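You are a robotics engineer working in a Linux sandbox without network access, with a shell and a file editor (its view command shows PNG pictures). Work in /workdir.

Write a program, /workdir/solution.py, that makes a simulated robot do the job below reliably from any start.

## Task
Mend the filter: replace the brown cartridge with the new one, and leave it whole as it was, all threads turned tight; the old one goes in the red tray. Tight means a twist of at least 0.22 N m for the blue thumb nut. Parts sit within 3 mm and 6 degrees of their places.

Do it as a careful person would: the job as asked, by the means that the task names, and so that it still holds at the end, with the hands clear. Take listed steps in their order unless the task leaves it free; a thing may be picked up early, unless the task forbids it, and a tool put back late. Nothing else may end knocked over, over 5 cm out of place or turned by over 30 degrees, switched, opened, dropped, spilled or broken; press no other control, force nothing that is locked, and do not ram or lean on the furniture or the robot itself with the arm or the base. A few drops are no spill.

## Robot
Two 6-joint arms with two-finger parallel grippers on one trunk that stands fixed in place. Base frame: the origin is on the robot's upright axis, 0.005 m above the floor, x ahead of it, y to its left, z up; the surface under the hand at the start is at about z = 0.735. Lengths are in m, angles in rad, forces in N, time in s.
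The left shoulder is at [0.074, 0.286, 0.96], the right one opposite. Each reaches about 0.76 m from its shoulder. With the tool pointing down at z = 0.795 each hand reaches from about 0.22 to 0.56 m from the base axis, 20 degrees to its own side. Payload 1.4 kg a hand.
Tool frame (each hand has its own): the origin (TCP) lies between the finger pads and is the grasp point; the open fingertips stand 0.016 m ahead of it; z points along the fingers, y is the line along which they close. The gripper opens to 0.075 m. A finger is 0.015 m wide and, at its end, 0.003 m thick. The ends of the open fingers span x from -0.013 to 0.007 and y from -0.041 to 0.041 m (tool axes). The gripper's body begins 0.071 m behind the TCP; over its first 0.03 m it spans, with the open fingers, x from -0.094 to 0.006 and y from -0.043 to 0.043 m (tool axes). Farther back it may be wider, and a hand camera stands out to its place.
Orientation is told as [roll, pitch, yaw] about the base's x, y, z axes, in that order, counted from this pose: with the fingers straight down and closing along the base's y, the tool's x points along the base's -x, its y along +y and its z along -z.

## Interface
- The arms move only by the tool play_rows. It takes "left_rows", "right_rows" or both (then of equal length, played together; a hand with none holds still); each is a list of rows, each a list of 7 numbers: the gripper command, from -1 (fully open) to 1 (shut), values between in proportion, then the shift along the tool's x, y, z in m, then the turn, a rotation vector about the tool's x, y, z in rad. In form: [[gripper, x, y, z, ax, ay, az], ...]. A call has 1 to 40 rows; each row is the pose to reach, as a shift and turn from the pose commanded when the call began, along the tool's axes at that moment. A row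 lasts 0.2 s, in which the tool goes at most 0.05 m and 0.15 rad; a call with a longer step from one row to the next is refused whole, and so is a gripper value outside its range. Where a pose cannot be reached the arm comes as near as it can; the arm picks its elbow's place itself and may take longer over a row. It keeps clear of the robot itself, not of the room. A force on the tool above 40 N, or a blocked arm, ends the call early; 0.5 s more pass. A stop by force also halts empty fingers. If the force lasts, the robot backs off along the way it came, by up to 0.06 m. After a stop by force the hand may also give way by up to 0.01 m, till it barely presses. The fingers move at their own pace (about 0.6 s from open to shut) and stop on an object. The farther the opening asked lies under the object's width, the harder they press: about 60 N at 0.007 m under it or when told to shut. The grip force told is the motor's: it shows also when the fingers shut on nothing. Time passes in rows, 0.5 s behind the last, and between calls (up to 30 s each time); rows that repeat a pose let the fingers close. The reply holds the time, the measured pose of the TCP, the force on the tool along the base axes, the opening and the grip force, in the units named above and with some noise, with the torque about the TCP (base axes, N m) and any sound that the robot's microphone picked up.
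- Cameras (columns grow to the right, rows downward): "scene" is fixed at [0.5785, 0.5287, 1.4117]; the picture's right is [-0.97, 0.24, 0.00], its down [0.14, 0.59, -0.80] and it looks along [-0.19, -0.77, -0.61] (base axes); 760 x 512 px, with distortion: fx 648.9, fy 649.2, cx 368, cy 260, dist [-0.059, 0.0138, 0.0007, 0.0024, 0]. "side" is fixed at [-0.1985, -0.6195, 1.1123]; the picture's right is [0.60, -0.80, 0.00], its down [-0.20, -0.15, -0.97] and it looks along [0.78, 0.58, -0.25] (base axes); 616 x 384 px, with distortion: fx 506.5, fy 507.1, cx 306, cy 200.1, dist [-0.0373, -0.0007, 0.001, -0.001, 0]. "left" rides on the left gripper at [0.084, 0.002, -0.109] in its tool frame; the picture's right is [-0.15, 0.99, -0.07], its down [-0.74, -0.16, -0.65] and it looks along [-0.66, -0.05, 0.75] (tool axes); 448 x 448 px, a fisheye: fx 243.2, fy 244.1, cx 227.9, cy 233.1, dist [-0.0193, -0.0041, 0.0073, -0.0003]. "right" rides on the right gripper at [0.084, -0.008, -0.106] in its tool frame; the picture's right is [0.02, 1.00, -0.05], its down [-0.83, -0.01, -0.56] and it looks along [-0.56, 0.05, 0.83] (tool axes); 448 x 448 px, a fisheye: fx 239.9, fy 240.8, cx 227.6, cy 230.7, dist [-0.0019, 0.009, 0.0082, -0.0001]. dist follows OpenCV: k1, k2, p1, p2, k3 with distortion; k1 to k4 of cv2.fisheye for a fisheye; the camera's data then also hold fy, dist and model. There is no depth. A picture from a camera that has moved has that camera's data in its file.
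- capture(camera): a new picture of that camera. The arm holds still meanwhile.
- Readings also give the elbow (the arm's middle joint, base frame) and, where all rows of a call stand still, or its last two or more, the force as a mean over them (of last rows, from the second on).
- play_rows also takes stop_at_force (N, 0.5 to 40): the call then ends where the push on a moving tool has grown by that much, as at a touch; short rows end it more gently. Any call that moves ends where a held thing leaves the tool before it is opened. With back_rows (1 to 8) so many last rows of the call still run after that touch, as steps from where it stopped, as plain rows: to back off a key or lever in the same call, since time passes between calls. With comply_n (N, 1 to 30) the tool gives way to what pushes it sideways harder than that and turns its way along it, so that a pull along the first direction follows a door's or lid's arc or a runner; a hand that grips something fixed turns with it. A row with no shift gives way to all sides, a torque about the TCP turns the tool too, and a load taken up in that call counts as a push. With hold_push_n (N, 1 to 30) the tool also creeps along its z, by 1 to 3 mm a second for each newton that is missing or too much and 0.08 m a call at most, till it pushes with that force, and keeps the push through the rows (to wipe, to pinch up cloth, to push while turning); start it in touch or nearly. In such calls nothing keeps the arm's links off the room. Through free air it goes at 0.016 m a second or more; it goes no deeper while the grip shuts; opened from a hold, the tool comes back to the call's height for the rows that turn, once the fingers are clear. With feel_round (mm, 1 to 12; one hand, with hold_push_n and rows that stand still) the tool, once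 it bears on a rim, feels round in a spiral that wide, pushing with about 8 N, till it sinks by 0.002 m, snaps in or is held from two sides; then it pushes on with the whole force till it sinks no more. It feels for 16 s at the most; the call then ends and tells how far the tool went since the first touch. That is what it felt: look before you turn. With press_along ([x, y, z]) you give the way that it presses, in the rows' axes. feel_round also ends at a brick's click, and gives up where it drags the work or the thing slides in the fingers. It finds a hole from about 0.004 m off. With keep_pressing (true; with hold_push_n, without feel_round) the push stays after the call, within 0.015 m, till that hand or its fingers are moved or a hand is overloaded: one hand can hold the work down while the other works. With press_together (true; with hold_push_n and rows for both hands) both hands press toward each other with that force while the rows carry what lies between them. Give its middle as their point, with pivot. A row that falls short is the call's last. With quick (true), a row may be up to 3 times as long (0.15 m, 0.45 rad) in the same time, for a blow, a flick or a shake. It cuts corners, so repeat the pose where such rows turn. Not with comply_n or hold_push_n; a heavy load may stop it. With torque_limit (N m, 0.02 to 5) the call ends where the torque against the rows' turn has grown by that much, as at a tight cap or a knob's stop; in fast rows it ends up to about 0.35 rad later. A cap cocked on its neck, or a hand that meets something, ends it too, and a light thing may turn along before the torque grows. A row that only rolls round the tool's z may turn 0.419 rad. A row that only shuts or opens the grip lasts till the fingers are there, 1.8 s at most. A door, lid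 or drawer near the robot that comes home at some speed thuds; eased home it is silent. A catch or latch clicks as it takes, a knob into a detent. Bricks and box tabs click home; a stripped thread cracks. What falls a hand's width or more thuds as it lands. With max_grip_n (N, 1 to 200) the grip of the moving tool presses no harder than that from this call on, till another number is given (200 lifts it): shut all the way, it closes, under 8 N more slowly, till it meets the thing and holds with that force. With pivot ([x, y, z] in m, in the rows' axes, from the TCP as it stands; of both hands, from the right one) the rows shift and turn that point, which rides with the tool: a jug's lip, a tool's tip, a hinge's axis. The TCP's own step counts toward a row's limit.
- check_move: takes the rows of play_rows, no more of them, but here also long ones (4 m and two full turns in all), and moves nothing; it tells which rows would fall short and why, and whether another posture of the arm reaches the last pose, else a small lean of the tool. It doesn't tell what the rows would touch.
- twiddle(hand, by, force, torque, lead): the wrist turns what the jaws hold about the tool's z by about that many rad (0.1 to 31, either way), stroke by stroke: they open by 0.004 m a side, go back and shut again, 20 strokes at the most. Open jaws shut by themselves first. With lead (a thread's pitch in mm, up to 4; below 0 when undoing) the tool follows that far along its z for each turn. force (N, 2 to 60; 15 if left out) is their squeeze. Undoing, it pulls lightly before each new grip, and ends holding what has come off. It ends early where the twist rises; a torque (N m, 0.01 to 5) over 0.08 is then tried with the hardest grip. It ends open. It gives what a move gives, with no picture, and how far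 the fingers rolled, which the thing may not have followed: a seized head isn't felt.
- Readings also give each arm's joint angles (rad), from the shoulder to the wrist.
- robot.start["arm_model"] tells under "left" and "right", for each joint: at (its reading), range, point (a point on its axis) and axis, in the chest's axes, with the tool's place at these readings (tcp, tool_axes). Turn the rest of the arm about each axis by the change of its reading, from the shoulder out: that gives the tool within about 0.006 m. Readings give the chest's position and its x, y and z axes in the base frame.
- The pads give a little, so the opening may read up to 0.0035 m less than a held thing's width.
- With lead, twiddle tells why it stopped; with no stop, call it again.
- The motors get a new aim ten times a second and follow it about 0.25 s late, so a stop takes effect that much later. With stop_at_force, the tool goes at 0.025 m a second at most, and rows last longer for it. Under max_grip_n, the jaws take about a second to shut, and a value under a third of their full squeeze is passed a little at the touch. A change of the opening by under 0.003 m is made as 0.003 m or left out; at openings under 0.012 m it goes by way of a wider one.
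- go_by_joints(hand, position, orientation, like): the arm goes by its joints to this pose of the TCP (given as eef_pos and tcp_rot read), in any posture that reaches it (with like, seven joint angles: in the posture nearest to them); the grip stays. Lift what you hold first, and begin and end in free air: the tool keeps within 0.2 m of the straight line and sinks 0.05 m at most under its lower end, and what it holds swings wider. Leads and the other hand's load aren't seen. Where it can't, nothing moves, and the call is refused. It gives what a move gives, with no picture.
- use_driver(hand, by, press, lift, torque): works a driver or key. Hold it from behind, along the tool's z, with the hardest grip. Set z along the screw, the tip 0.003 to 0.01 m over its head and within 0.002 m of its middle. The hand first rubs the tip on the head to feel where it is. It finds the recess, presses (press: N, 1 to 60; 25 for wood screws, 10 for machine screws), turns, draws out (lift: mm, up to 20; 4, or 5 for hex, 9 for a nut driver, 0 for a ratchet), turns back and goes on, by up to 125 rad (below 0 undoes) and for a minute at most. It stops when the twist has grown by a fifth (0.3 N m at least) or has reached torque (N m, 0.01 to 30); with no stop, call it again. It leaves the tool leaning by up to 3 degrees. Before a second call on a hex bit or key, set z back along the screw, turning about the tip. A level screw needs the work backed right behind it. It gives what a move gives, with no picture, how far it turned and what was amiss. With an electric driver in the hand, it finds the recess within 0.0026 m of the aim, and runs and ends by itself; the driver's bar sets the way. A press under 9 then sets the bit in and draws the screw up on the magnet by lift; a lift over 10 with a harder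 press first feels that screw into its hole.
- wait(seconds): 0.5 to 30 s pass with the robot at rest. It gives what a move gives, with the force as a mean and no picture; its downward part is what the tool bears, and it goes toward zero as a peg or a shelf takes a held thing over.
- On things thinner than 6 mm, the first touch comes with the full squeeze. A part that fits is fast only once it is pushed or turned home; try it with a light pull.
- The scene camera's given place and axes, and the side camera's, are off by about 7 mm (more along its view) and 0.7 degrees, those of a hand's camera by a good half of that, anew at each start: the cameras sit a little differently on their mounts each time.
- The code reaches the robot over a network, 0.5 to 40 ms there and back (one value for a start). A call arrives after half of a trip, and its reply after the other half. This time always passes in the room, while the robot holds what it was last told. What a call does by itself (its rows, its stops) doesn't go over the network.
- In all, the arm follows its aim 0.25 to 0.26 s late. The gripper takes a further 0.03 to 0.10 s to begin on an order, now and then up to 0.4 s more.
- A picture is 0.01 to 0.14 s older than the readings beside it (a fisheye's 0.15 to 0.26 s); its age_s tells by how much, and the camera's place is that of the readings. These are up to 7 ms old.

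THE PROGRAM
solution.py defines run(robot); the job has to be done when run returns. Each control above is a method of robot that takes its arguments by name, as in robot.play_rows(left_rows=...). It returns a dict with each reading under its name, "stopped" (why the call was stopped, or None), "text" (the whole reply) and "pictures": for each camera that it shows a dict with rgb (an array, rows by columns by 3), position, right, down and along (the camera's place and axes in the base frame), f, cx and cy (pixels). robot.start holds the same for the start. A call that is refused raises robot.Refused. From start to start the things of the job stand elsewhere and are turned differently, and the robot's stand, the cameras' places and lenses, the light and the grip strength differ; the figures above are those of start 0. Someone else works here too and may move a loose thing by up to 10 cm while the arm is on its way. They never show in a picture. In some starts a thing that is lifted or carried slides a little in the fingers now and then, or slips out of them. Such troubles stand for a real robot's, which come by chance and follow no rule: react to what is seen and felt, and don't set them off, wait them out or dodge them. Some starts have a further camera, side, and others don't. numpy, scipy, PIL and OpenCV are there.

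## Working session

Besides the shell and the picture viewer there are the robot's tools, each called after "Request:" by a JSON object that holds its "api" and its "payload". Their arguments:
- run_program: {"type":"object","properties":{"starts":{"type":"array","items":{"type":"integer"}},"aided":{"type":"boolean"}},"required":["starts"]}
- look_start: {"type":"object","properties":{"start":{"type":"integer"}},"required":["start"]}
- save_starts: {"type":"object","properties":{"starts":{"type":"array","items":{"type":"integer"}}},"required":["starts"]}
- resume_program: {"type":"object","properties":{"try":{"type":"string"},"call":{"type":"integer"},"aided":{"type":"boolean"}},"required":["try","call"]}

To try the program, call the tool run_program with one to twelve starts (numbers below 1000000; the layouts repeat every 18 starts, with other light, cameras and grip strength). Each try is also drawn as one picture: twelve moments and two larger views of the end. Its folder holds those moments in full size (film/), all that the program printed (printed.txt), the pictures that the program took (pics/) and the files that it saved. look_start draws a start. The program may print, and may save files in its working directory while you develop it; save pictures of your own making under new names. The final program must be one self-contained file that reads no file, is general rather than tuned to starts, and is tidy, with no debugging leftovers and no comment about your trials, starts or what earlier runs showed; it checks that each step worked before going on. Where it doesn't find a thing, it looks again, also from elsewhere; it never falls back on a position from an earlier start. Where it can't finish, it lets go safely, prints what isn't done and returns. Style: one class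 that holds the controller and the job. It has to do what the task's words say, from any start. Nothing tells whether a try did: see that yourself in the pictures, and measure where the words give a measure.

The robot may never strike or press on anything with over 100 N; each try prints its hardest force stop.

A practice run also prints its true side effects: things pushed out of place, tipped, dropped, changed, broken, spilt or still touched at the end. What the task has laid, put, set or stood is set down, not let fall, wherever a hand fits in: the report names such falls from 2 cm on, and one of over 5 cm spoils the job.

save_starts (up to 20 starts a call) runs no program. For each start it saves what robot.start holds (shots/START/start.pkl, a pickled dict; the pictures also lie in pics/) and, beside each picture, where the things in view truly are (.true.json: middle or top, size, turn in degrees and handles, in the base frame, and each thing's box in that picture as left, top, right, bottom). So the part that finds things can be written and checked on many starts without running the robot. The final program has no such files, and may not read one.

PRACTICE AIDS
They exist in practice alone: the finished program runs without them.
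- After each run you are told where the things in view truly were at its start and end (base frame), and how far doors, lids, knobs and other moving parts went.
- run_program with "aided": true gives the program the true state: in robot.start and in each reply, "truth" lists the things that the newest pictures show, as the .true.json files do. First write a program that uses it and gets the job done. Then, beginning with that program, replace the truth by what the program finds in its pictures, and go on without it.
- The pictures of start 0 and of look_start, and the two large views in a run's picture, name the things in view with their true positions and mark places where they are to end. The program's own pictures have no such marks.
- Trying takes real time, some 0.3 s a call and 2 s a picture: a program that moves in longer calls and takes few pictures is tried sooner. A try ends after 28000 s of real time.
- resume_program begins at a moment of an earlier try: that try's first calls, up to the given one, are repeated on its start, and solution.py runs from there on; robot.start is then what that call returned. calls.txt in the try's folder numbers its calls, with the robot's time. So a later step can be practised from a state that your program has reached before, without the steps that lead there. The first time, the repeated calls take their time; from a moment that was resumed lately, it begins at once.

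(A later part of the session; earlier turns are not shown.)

View /workdir/pics/o.png

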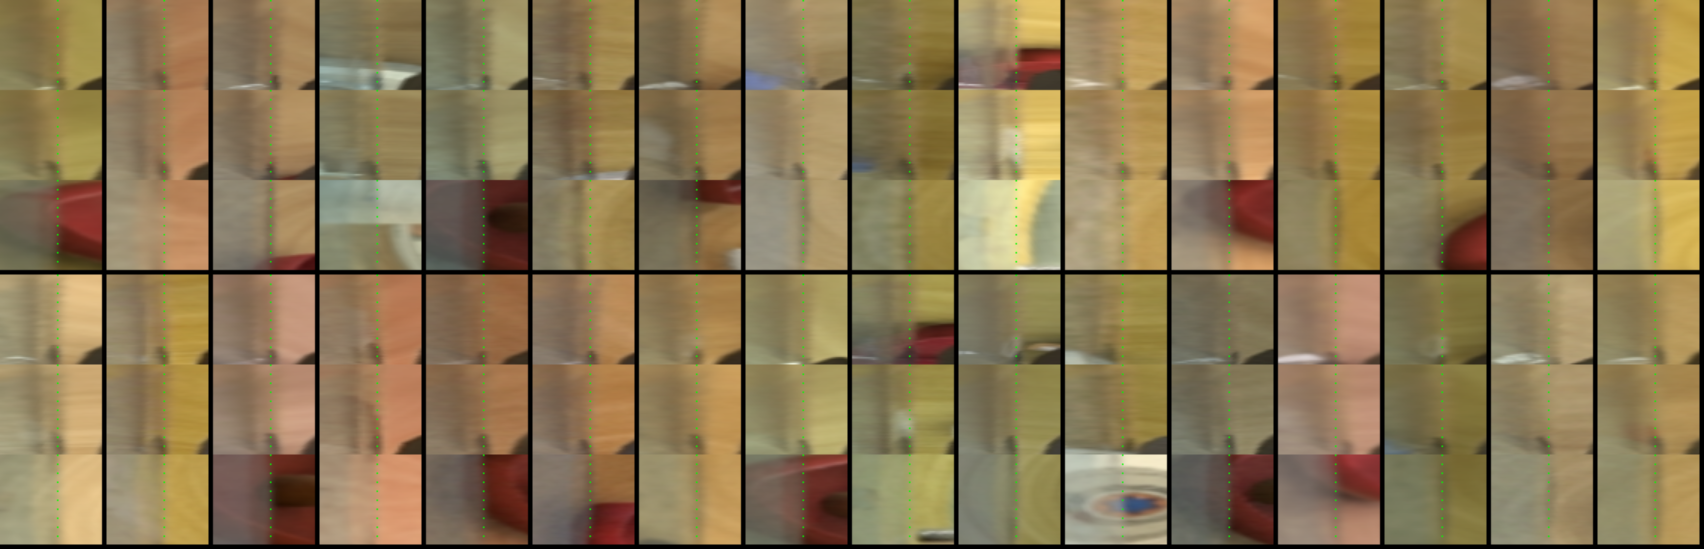

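```bash
cd /workdir && wc -l src/*.py && cat src/a_core.py
```

```text
  490 src/a_core.py
  861 src/b_job.py
 1351 total
"""Mend the water filter: strip the stack, swap the cartridge, rebuild it and tighten the nut.

Every part is found by fitting its outline to the hand camera's picture. The same fits give the
camera's seat on the gripper and the offsets of the joint readings.
"""
from contextlib import suppress
from itertools import product
from types import SimpleNamespace

import cv2
import numpy as np
from scipy.spatial.transform import Rotation

UP = np.array([0.0, 0.0, 1.0])

# The arms.
SHOULDER = {"left": np.array([0.06, 0.3, 0.96]), "right": np.array([0.06, -0.3, 0.96])}
SHOULDER_OUT, UPPER_ARM, FOREARM, FOREARM_BEND, WRIST_LINK = 0.02, 0.264, 0.2522, 0.2402, 0.074
WRIST = np.array([-0.044, 0.0, -0.1663])
JOINT_LOW = np.array([-2.0, -1.2, 0.5, -1.536, -1.5, -2.06])
JOINT_HIGH = np.array([2.0, 2.0, 3.05, 1.536, 1.5, 2.06])
PLAY = np.array([0.003, 0.007, 0.005, 0.003, 0.004, 0.003])
FINGER_EDGE = np.array([[-0.0302, 0.0, -0.0167], [-0.0063, 0.0, 0.0158], [0.0056, 0.0, 0.016],
                        [0.0064, 0.0025, 0.016], [0.0066, 0.0072, -0.0114], [0.0068, 0.0189, -0.04]])

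# How each material differs from its surroundings, as weights on the logarithms of R, G and B.
WHITE, BLUE, ORANGE, BROWN, BLACK, CLEAR = range(6)
TINT = np.array([[-0.8, 0.0, 1.1], [-0.6, 0.0, 0.6], [1.1, -0.9, 0.0],
                 [0.3, -1.0, 0.0], [-0.5, -0.2, 0.0], [-1.8, -0.4, 2.2]])

# Upright cone pieces: material, x, y, lower radius, lower z, upper radius, upper z.
BASE = [(WHITE, 0, 0, 0.0651, 0.0, 0.0651, 0.0165), (WHITE, 0, 0, 0.0651, 0.0165, 0.056, 0.026)]
BORE = (BLACK, 0, 0, 0.0093, 0.085, 0.0093, 0.0851)
SHAPES = {
    "old cartridge": [(BROWN, 0, 0, 0.0215, 0.0, 0.0215, 0.084), (BROWN, 0, 0, 0.0215, 0.084, 0.0205, 0.085)],
    "new cartridge": [(WHITE, 0, 0, 0.0217, 0.0, 0.0217, 0.084), (WHITE, 0, 0, 0.0217, 0.084, 0.0205, 0.085), BORE],
    "plate": [(ORANGE, 0, 0, 0.0217, 0.0005, 0.0217, 0.0035), (ORANGE, 0, 0, 0.0108, 0.0035, 0.0108, 0.0155)],
    "flask": [(CLEAR, 0, 0, 0.0285, 0.0, 0.0285, 0.102), (CLEAR, 0, 0, 0.0285, 0.102, 0.023, 0.108)],
    "washer": [(BLACK, 0, 0, 0.014, 0.0005, 0.014, 0.0095)],
    "nut": [(BLUE, 0, 0, 0.0081, 0.0, 0.0081, 0.0142), (BLUE, 0, 0, 0.0124, 0.0142, 0.0124, 0.0255)]
    + [(BLUE, 0.0121 * np.cos(a), 0.0121 * np.sin(a), 0.0049, 0.0142, 0.0049, 0.0255)
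       for a in np.arange(6) * np.pi / 3],
}
SEAT = {"old cartridge": 0.026, "new cartridge": 0.026, "plate": 0.111, "flask": 0.026, "washer": 0.134, "nut": 0.144}
ROD_TOP, FILTER_TOP, THREAD_TOP, PITCH = 0.155, 0.176, 0.150, 0.001
CATCH = {"flask": 0.051, "new cartridge": 0.043}
SEATED_WITHIN = {"nut": 0.002, "flask": 0.0065}
SPOUT = np.array([(0.048, 0.07), (0.048, 0.09), (0.048, 0.11), (0.05, 0.13), (0.057, 0.142), (0.067, 0.149),
                  (0.078, 0.15), (0.089, 0.147), (0.1, 0.14), (0.109, 0.128), (0.114, 0.114), (0.116, 0.102)])

# How each part is held: the point of the tool that meets its axis, how high on it, its width and the squeeze.
CARTRIDGE_GRIP = SimpleNamespace(point=np.array([-0.003, 0.0, 0.005]), height=0.074, width=0.0424, squeeze=25)
GRIPS = {
    "old cartridge": CARTRIDGE_GRIP,
    "new cartridge": CARTRIDGE_GRIP,
    "plate": SimpleNamespace(point=np.array([-0.001, 0.0, 0.011]), height=0.0125, width=0.021, squeeze=30),
    "flask": SimpleNamespace(point=np.array([-0.003, 0.0, 0.005]), height=0.092, width=0.0567, squeeze=25),
    "washer": SimpleNamespace(point=np.array([-0.001, 0.0, 0.012]), height=0.0065, width=0.027, squeeze=25),
    "nut": SimpleNamespace(point=np.array([-0.002, 0.0, 0.003]), height=0.02, width=0.0297, squeeze=40),
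}
# The leans between which the wrist rights a fallen part, facing its top or its foot; for short parts and for tall ones.
QUARTER_TURNS = {False: [(-0.64, 0.8), (0.76, -0.68)], True: [(-0.61, 0.96), (0.72, -0.85)]}
OPEN = 0.075
IN_TRAY = 0.05
ATTEMPTS = 5
TIGHT, FIRM = 0.22, 0.4


def spin(vector):
    return Rotation.from_rotvec(vector).as_matrix()


def rotvec(matrix):
    return Rotation.from_matrix(matrix).as_rotvec()


def norm(vectors):
    return np.linalg.norm(vectors, axis=-1)


def unit(vectors):
    return vectors / (norm(vectors)[..., None] + 1e-12)


def wrap(angle, period=2 * np.pi):
    return (angle + period / 2) % period - period / 2


def bearing(vector):
    return np.arctan2(vector[1], vector[0])


def heading(angle):
    return np.array([np.cos(angle), np.sin(angle), 0.0])


def attitude(yaw, lean):
    """Tool axes with level jaws, facing along yaw, the fingers leaning that way from straight down."""
    return spin(yaw * UP) @ spin([0.0, np.pi - lean, 0.0])


def joints_for(side, position, axes):
    """Joint angles for a tool pose; the arm is stretched toward one that is too far."""
    wrist = position + axes @ WRIST - SHOULDER[side]
    swing = bearing(wrist)
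    local = spin(-swing * UP) @ axes
    pitch = np.arctan2(local[0, 2], local[2, 2]) % (2 * np.pi)
    out = norm(wrist[:2]) - SHOULDER_OUT - WRIST_LINK * np.sin(pitch)
    rise = wrist[2] - WRIST_LINK * np.cos(pitch)
    span = np.hypot(out, rise)
    elbow = np.arccos(np.clip((span**2 - UPPER_ARM**2 - FOREARM**2) / (2 * UPPER_ARM * FOREARM), -1, 1))
    lift = np.arctan2(out, rise) - np.arctan2(FOREARM * np.sin(elbow), UPPER_ARM + FOREARM * np.cos(elbow))
    return np.array([swing, lift, elbow + FOREARM_BEND, pitch - lift - elbow - FOREARM_BEND,
                     np.arcsin(local[1, 2]), np.arctan2(-local[1, 0], local[1, 1])])


def pose_for(side, angles):
    """Tool position and axes at these joint angles, and the Jacobian (shift over turn)."""
    swing = spin(angles[0] * UP)
    pitch = angles[1:4].sum()
    slopes = np.array([np.pi / 2, angles[1], angles[1] + angles[2] - FOREARM_BEND, pitch, pitch - np.pi / 2])
    ways = np.c_[np.sin(slopes), 0 * slopes, np.cos(slopes)] @ swing.T
    links = ways * np.array([SHOULDER_OUT, UPPER_ARM, FOREARM, WRIST_LINK, 0.0])[:, None]
    hubs = SHOULDER[side] + np.vstack([np.zeros(3), np.cumsum(links, axis=0)])
    axes = swing @ spin([0.0, pitch, 0.0]) @ spin([-angles[4], 0.0, 0.0]) @ spin(-angles[5] * UP)
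    position = hubs[-1] - axes @ WRIST
    pins = np.array([UP, swing[:, 1], swing[:, 1], swing[:, 1], ways[4], -axes[:, 2]])
    return position, axes, np.vstack([np.cross(pins, position - hubs).T, pins.T])


def stack_shape(stack):
    """The base with these parts on its rod, each at its height; the flask is too faint to count."""
    pieces = [np.array(SHAPES[name]) + [0, 0, 0, 0, high, 0, high] for name, high in stack.items() if name != "flask"]
    return np.vstack([BASE] + pieces)


def length_of(name):
    return SHAPES[name][-1][6]


def middle_of(name, part):
    return part.position + length_of(name) / 2 * part.axes[:, 2]


def is_upright(axes):
    return axes[2, 2] > 0.8


def is_lying(axes):
    return abs(axes[2, 2]) < 0.8


def foot_height(name, axes):
    """How high over the table the foot of a part is when it rests with these axes."""
    rims = np.array(SHAPES[name])[:, 3:].reshape(-1, 2)
    return max(rims @ [norm(axes[:2, 2]), -axes[2, 2]])


def resting_poses(name):
    """The ways in which a part may come to rest: its axes, and its foot from the point of the table under its middle."""
    ways = [np.eye(3)] + [spin([0.0, np.pi, 0.0])] * (name in ("nut", "plate"))
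    for yaw in np.radians(np.arange(0, {"nut": 360, "plate": 0}.get(name, 180), 15)):
        ways.append(spin(yaw * UP) @ spin([0.0, 1.1 if name == "nut" else np.pi / 2, 0.0]) @ spin(np.pi / 6 * UP))
    return [(axes, np.r_[-length_of(name) / 2 * axes[:2, 2], foot_height(name, axes)]) for axes in ways]


def grip_yaws(name, axes):
    """The yaws at which the jaws close squarely on a part with these axes; None where any will do."""
    if is_lying(axes):
        return bearing(axes[:, 2]) + np.array([0.0, np.pi])
    return bearing(axes[:, 0]) + np.arange(6) * np.pi / 3 if name == "nut" else None


def as_if_upright(name, part):
    """The foot of an upright part that would be gripped at the same place as this one."""
    if is_upright(part.axes):
        return part.position
    grip, table = GRIPS[name], part.position[2] - foot_height(name, part.axes)
    hold = part.position + grip.height * part.axes[:, 2]
    return np.r_[hold[:2], max(hold[2], table + 0.019 - grip.point[2]) - grip.height]


def cast(shape, eye, rays):
    """Where along each ray it enters each piece; infinite for a miss."""
    _, x, y, low_r, low_z, top_r, top_z = np.asarray(shape, float).T
    dx, dy, dz = (rays[:, [i]] for i in range(3))
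    dz = np.where(abs(dz) < 1e-9, 1e-9, dz)
    near, far = np.sort([(low_z - eye[2]) / dz, (top_z - eye[2]) / dz], axis=0)
    slope = (top_r - low_r) / (top_z - low_z)
    radius, x, y = low_r + slope * (eye[2] - low_z), eye[0] - x, eye[1] - y
    a, b, c = dx**2 + dy**2 - (slope * dz) ** 2, x * dx + y * dy - radius * slope * dz, x**2 + y**2 - radius**2
    root = b * b - a * c
    wall = (-b - np.sqrt(np.maximum(root, 0))) / a
    through_wall = (root > 0) & (wall >= near) & (wall <= far)
    return np.where((a * near + 2 * b) * near + c <= 0, near, np.where(through_wall, wall, np.inf))


def outline(shape, eye, focal):
    """Points where a material ends as seen from eye, their outward steps of one pixel, and that material."""
    shape = np.asarray(shape, float)
    points, tangents, owners = [], [], []
    for index, (_, x, y, low_r, low_z, top_r, top_z) in enumerate(shape):
        pixel = norm(eye - [x, y, top_z]) / focal
        count = int(np.clip(np.pi * low_r / pixel, 10, 80))
        ring = np.exp(2j * np.pi * np.arange(count) / count)
        for radius, z in ((low_r, low_z), (top_r, top_z)):
            points.append(np.c_[x + radius * ring.real, y + radius * ring.imag, np.full(count, z)])
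            tangents.append(np.c_[-ring.imag, ring.real, np.zeros(count)])
        away = eye[:2] - [x, y]
        radius = low_r + (top_r - low_r) / (top_z - low_z) * (eye[2] - low_z)
        half = np.arccos(np.clip(radius / (norm(away) + 1e-9), -1, 1))
        steps = int((top_z - low_z) / pixel / 4)
        for angle in bearing(away) + np.array([half, -half]):
            start, end = [x, y, low_z] + low_r * heading(angle), [x, y, top_z] + top_r * heading(angle)
            points.append(start + (np.arange(steps)[:, None] + 0.5) / max(steps, 1) * (end - start))
            tangents.append(np.tile(end - start, (steps, 1)))
        owners += [index] * (2 * count + 2 * steps)
    points, owners = np.vstack(points), np.array(owners)
    rays = points - eye
    normals = unit(np.cross(rays, np.vstack(tangents))) * norm(rays)[:, None] / focal
    depth = np.array([cast(shape, eye, rays + side * normals) for side in (0.15, -0.15)])
    own = np.isfinite(depth[:, np.arange(len(points)), owners])
    alike = np.isfinite(depth.min(axis=2)) & (shape[depth.argmin(axis=2), 0] == shape[owners, 0])
    keep = (own[0] != own[1]) & (own == alike).all(axis=0)
    normals[own[0]] *= -1
    return points[keep], normals[keep], shape[owners[keep], 0].astype(int)


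def finger_outline(width, eye, focal):
    """The same for the two fingers, in the tool's frame."""
    points, normals = [], []
    for side in (1, -1):
        corners = (FINGER_EDGE + [0, width / 2, 0]) * [1, side, 1]
        for start, end in zip(corners, corners[1:]):
            line = start + np.linspace(0.15, 0.85, 8)[:, None] * (end - start)
            points.append(line)
            normals.append(side * unit(np.cross(end - start, line - eye)) * norm(line - eye)[:, None] / focal)
    points = np.vstack(points)
    return points, np.vstack(normals), np.full(len(points), BLACK)


def flask_outline(eye, focal):
    """The same for the flask, of which only the mouth and the two faces of the far shoulder are sharp."""
    bend = np.array([0.021, 0.101])
    outward = unit(np.array([eye[2] - bend[1], norm(eye[:2]) + bend[0]]))
    points, normals = [], []
    for radius, z, half, side, count in ((0.0283, 0, 0, 1, 26), (0.025, 0, np.pi, -1, 30),
                                         (*bend + 0.004 * outward, np.pi, 1, 10), (*bend + 0.0068 * outward, np.pi, 1, 30)):
        out = np.array([heading(bearing(eye) + half + angle) for angle in np.linspace(-0.95, 0.95, count)])
        points.append(radius * out + z * UP)
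        normals.append(side * unit(np.cross(points[-1] - eye, np.cross(UP, out))) * norm(points[-1] - eye)[:, None] / focal)
    points = np.vstack(points)
    return points, np.vstack(normals), np.full(len(points), CLEAR)


def make_view(picture):
    """A hand camera's picture, made ready for measuring."""
    rgb = cv2.GaussianBlur(np.asarray(picture["rgb"], np.float32), (0, 0), 0.6)
    left, _, right = np.linalg.svd(np.array([picture["right"], picture["down"], picture["along"]], float).T)
    clear = cv2.erode((rgb.max(axis=2) > 8).astype(np.float32), np.ones((7, 7)), borderValue=0)
    return SimpleNamespace(
        rgb=rgb, log=np.log(rgb + 12), clear=clear, eye=np.array(picture["position"], float), axes=left @ right,
        focal=np.array([picture["f"], picture.get("fy", picture["f"])]),
        centre=np.array([picture["cx"], picture["cy"]]), bend=np.r_[picture["dist"][3::-1], 1.0])


def project(view, points):
    local = (points - view.eye) @ view.axes
    off_axis = norm(local[..., :2]) + 1e-12
    angle = np.minimum(np.arctan2(off_axis, local[..., 2]), 1.4)
    return local[..., :2] * (angle * np.polyval(view.bend, angle**2) / off_axis)[..., None] * view.focal + view.centre


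def sample(image, pixels):
    grid = np.asarray(pixels, np.float32).reshape(len(pixels), -1, 2)
    values = cv2.remap(image, grid, None, cv2.INTER_LINEAR, borderMode=cv2.BORDER_REPLICATE)
    return values.reshape(pixels.shape[:-1] + image.shape[2:])


def hide_gripper(view, position, axes, width):
    """Marks the pixels that show the gripper as not to be measured."""
    root = np.array([[-0.09, 0, -0.06], [0.005, 0, -0.06], [0.005, 0.028, -0.06]])
    hulls = [(hull + [0, width / 2, 0]) * [1, side, 1] for side in (1, -1)
             for hull in (FINGER_EDGE[:5], np.vstack([FINGER_EDGE[[0, 1, 4, 5]], root]))]
    hulls.append(np.array([(x, y, z) for x in (0.006, -0.094) for y in (-0.06, 0.06) for z in (-0.058, -0.1)]))
    mask = np.zeros(view.clear.shape, np.uint8)
    for hull in hulls:
        cv2.fillConvexPoly(mask, cv2.convexHull(project(view, position + hull @ axes.T).round().astype(np.int32)), 1)
    mask[int(0.82 * len(mask)):] = 1
    view.clear[cv2.dilate(mask, cv2.getStructuringElement(cv2.MORPH_ELLIPSE, (7, 7))) > 0] = 0


def edge_offsets(view, pixels, normals, tints, reach):
    """For each outline point, how far outward the nearest edge of the right colours lies, and its contrast."""
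    steps = np.arange(-reach - 1, reach + 1.01, 0.25)
    line = pixels[:, None] + steps[None, :, None] * normals[:, None]
    rgb, steps = sample(view.rgb, line), steps[4:-4]
    fall = (rgb[:, :-8] - rgb[:, 8:]) / (rgb.mean(axis=1, keepdims=True) + 12)
    response = np.einsum("ijk,ik->ij", fall, tints)
    best = (response * (1 - 0.3 * (steps / max(reach, 4)) ** 2)).argmax(axis=1)
    peak = response[np.arange(len(best)), best]
    weight = np.maximum(response - 0.6 * peak[:, None], 0) * (abs(steps - steps[best, None]) < 1.6) + 1e-9
    inside = (best > 0) & (best < len(steps) - 1)
    return (weight * steps).sum(axis=1) / weight.sum(axis=1), np.where(inside, peak, 0)


def trace(view, shape, position, axes):
    """A shape's outline in a view: points, pixels, outward normals and materials. A number stands for the fingers."""
    eye, focal = (view.eye - position) @ axes, view.focal[0]
    if shape is SHAPES["flask"] and is_upright(axes):
        points, steps, materials = flask_outline(eye, focal)
    else:
        points, steps, materials = (finger_outline if np.isscalar(shape) else outline)(shape, eye, focal)
    points = position + points @ axes.T
    pixels = project(view, points)
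    return points, pixels, unit(project(view, points + steps @ axes.T) - pixels), materials


def align(view, shape, position, axes, spread, reaches=(5, 3, 2, 2), usable=None):
    """Refines a pose, whose covariance (shift, turn) is spread, until the outline lies on the picture's edges."""
    prior = np.linalg.inv(spread)
    fit = SimpleNamespace(position=position, axes=axes, quality=0.0, knowledge=np.zeros((6, 6)))
    for reach in reaches:
        points, pixels, normals, materials = trace(view, shape, fit.position, fit.axes)
        seen = sample(view.clear, pixels) > 0.9
        if usable:
            seen &= usable(points, materials)
        if seen.sum() < 10:
            fit.quality = 0.0
            return fit
        points, pixels, normals, materials = points[seen], pixels[seen], normals[seen], materials[seen]
        offsets, contrast = edge_offsets(view, pixels, normals, TINT[materials], reach)
        slopes = ((project(view, points + 1e-5 * np.eye(3)[:, None]) - pixels) * normals).sum(axis=2).T / 1e-5
        slopes = np.c_[slopes, np.cross(points - fit.position, slopes)]
        pull = prior @ np.r_[position - fit.position, rotvec(axes @ fit.axes.T)]
        step = np.zeros(6)
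        for tolerance in (0.6, 0.4, 0.3, 0.25):
            misfit = (offsets - slopes @ step) / (tolerance * reach)
            weighted = slopes * ((np.clip(contrast / 0.12, 0, 1) / (1 + misfit**2) / (0.25 * reach)) ** 2)[:, None]
            fit.knowledge = slopes.T @ weighted
            step = np.linalg.solve(fit.knowledge + prior, weighted.T @ offsets + pull)
        fit.position, fit.axes = fit.position + step[:3], spin(step[3:]) @ fit.axes
        fit.pixels, fit.materials = pixels, materials
        fit.matched = (abs(offsets - slopes @ step) < 0.9) & (contrast > 0.05)
        fit.quality = fit.matched.mean()
    return fit


def scan(view, shape, middle, axes, radius):
    """The best place for a shape on the level plane within a square round middle, and its score from 0 to 1."""
    points, pixels, normals, materials = trace(view, shape, middle, axes)
    pick = slice(None, None, max(1, len(points) // 90))
    points, pixels, normals, materials = points[pick], pixels[pick], normals[pick], materials[pick]
    step = max(1.5 * norm(points - view.eye).mean() / view.focal[0], radius / 60)
    ticks = np.linspace(-radius, radius, 2 * int(radius / step) + 3)
    shifts = np.stack(np.meshgrid(ticks, ticks), axis=-1).reshape(-1, 2)
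    slopes = (project(view, points + 1e-4 * np.eye(3)[:2, None]) - pixels) / 1e-4
    moved = (pixels[:, None] + shifts @ slopes.transpose(1, 0, 2)).astype(np.float32)
    normals = 1.7 * normals[:, None].astype(np.float32)
    fall = sample(view.log, moved - normals) - sample(view.log, moved + normals)
    votes = np.clip(np.einsum("ijk,ik->ij", fall, TINT[materials]) / 0.25, -0.5, 1)
    weights = np.bincount(materials)[materials] ** -0.5
    seen = sample(view.clear, moved) * weights[:, None] / weights.sum()
    scores = (votes * seen).sum(axis=0) / np.maximum(seen.sum(axis=0), 0.7)
    return middle + np.r_[shifts[scores.argmax()], 0], scores.max()


def spread(shift, turn, axes=np.eye(3)):
    """Covariance of a pose from its standard deviations along and about these axes."""
    frame = np.kron(np.eye(2), axes)
    return frame @ np.diag(np.r_[np.ones(3) * shift, np.ones(3) * turn] ** 2) @ frame.T


def search(view, shape, middle, radius, axes=np.eye(3)):
    """Likely places of a shape within radius of middle, the best first, each with its score."""
    count = int(np.ceil(radius / 0.04))
    ticks = (2 * np.arange(count) + 1 - count) * radius / count
    tiles = middle + np.array([(x, y, 0) for x in ticks for y in ticks if np.hypot(x, y) < radius + 0.02])
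    tiles = tiles[unit(tiles - view.eye) @ view.axes[:, 2] > 0.5]
    return sorted((scan(view, shape, tile, axes, radius / count) for tile in tiles), key=lambda found: -found[1])


def flask_tint(view, middle, axes):
    """How much clear plastic lies in the line of sight to this cross-section of the flask."""
    ring = np.array([0.014 * heading(angle) for angle in np.arange(12) * np.pi / 6])
    return np.median(sample(view.log, project(view, middle + ring @ axes.T)) @ TINT[CLEAR])


def level_grid(middle, radius, step):
    ticks = np.arange(-radius, radius + step / 2, step)
    return middle + np.stack([*np.meshgrid(ticks, ticks), np.zeros((len(ticks), len(ticks)))], axis=-1)


def spout_direction(sightings):
    """The direction in which thin streaks follow the spout's curve, from (view, filter fit) pairs."""
    angles = np.radians(np.arange(0, 360, 2))
    knots = np.arange(len(SPOUT))
    out, high = (np.interp(np.arange(0, knots[-1], 0.25), knots, column) for column in SPOUT.T)
    curves = np.array([out[:, None] * heading(angle) + high[:, None] * UP for angle in angles])
    votes, counts = 0.0, 0.5
    for view, fit in sightings:
        pixels = project(view, fit.position + curves @ fit.axes.T)
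        across = unit(np.gradient(pixels, axis=1))[..., ::-1] * [1, -1]
        across *= 0.004 * view.focal[0] / norm(fit.position + curves - view.eye)[..., None]
        left, right = (sample(view.log, pixels + 2.5 * side * across) for side in (1, -1))
        inner = np.array([sample(view.log, pixels + side * across) for side in (-0.8, -0.4, 0, 0.4, 0.8)])
        streak = np.minimum(norm(inner - left), norm(inner - right)).mean(axis=0) - 0.5 * norm(left - right)
        seen = sample(view.clear, pixels)
        votes, counts = votes + seen * np.clip(streak, 0, 0.12), counts + seen
    return angles[np.sqrt(votes / counts).sum(axis=1).argmax()]


def bare_table(views, middle, things):
    """Points of the table round middle, and how far each lies from an edge or from anything that is not bare table."""
    grid = level_grid(middle, 0.45, 0.01)
    near = abs(norm(grid - middle) - 0.12) < 0.03
    votes, slopes, counts = np.zeros(near.shape), np.zeros((2, *grid.shape)), np.full(near.shape, 0.1)
    for view in views:
        pixels = project(view, grid)
        seen, colour = sample(view.clear, pixels) > 0.9, sample(cv2.blur(view.log, (3, 3)), pixels)
        if (seen & near).sum() > 30:
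            change = colour - np.median(colour[seen & near], axis=0)
            light = change.mean(axis=2)
            alike = (norm(change - light[..., None]) < 0.11 + 0.15 * abs(light)) & (abs(light) < 0.65)
            votes += seen * np.where(alike, 1.0, -0.8)
            seen = cv2.erode(seen.astype(np.uint8), np.ones((3, 3)))
            slopes += seen[..., None] * np.clip(np.gradient(change - 0.65 * light[..., None], axis=(0, 1)), -0.07, 0.07)
            counts += seen
    edges = np.hypot(*norm(slopes)) / counts > 0.052
    bare = (votes > 0) & ~edges
    for way in map(heading, np.radians(np.arange(120, 240, 1.5))):
        steps = ((grid @ way - max(things @ way)) / 0.01).clip(0).astype(int)
        square = norm(way[0] * slopes[1] + way[1] * slopes[0]) > 0.97 * np.hypot(*norm(slopes))
        lengths = np.bincount(steps[edges & square & (steps > 11)], minlength=1)
        if lengths.max() > 25:
            bare &= steps < lengths.argmax()
    room = 0.01 * cv2.distanceTransform(np.pad(bare, 1).astype(np.uint8), cv2.DIST_L2, 5)[1:-1, 1:-1]
    patches = cv2.connectedComponents((room > 0.025).astype(np.uint8))[1]
    return grid, room * np.isin(patches, patches[near & (patches > 0)])


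def red_tray(view, middle, radius):
    """The middle of the red tray's underside, if the view shows most of it within radius of middle."""
    step = 0.004
    grid = level_grid(middle, radius, step)
    pixels = project(view, grid + 0.022 * UP)
    red, green, blue = np.moveaxis(sample(view.log, pixels), -1, 0)
    seen, redness = sample(view.clear, pixels) > 0.9, red - green
    best, tray = 0.25, None
    for least in (0.3, 0.4, 0.5, 0.6, 0.7):
        mask = cv2.morphologyEx((seen & (redness > least) & (green - blue < 1.3 * redness)).astype(np.uint8),
                                cv2.MORPH_OPEN, np.ones((3, 3)))
        mask = cv2.morphologyEx(mask, cv2.MORPH_CLOSE, np.ones((9, 9)))
        for patch in cv2.findContours(mask, cv2.RETR_EXTERNAL, cv2.CHAIN_APPROX_SIMPLE)[0]:
            centre, sides, _ = cv2.minAreaRect(patch)
            if min(sides) * step > 0.1 and max(sides) * step < 0.2:
                inside = cv2.fillPoly(np.zeros_like(mask), [patch], 1)
                around = cv2.dilate(inside, np.ones((15, 15))) - inside
                if (seen & (around > 0)).sum() > 0.4 * around.sum():
                    contrast = np.median(redness[seen & (inside > 0)]) - np.median(redness[seen & (around > 0)])
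                    merit = contrast * cv2.contourArea(patch) / np.prod(sides)
                    if merit > best:
                        best, tray = merit, grid[0, 0] + step * np.r_[centre, 0]
    return tray


def most_seen(sightings, within):
    """Of (merit, place) pairs, how many agree at most, and the best place among those."""
    counts = [sum(norm(place - other) < within for _, other in sightings) for _, place in sightings]
    count, (_, place) = max(zip(counts, sightings), key=lambda entry: (entry[0], entry[1][0]))
    return count, place


def gripper_points(width):
    """Points on the outside of the gripper and its camera, in the tool's frame."""
    z = np.linspace(-0.06, 0.016, 14)
    front = np.interp(z, [-0.06, -0.035, -0.017, 0.016], [-0.088, -0.048, -0.03, -0.006])
    thick = np.interp(z, [-0.06, -0.011, 0.016], [0.026, 0.007, 0.003])
    fingers = [np.c_[0.007 + share * (front - 0.007), side * (width / 2 + layer * thick), z]
               for share in np.linspace(0, 1, 7) for layer in (0, 1) for side in (1, -1)]
    body = [(x, y, -0.07) for x in np.linspace(-0.094, 0.006, 9) for y in np.linspace(-0.05, 0.05, 9)]
    wrist = [WRIST * [1, 1, 0] + 0.05 * heading(angle) - depth * UP for angle in range(6) for depth in (0.11, 0.15, 0.19)]
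    camera = [(x, y, -0.095) for x in np.linspace(0.02, 0.11, 7) for y in (-0.02, 0.0, 0.02)]
    return np.vstack(fingers + [body, wrist, camera])


def clearance(points, posts):
    """The least gap between these points and upright posts (x, y, radius, top)."""
    sideways = norm(points[:, None, :2] - posts[:, :2]) - posts[:, 2]
    return np.maximum(sideways, points[:, [2]] - posts[:, 3]).min()
```

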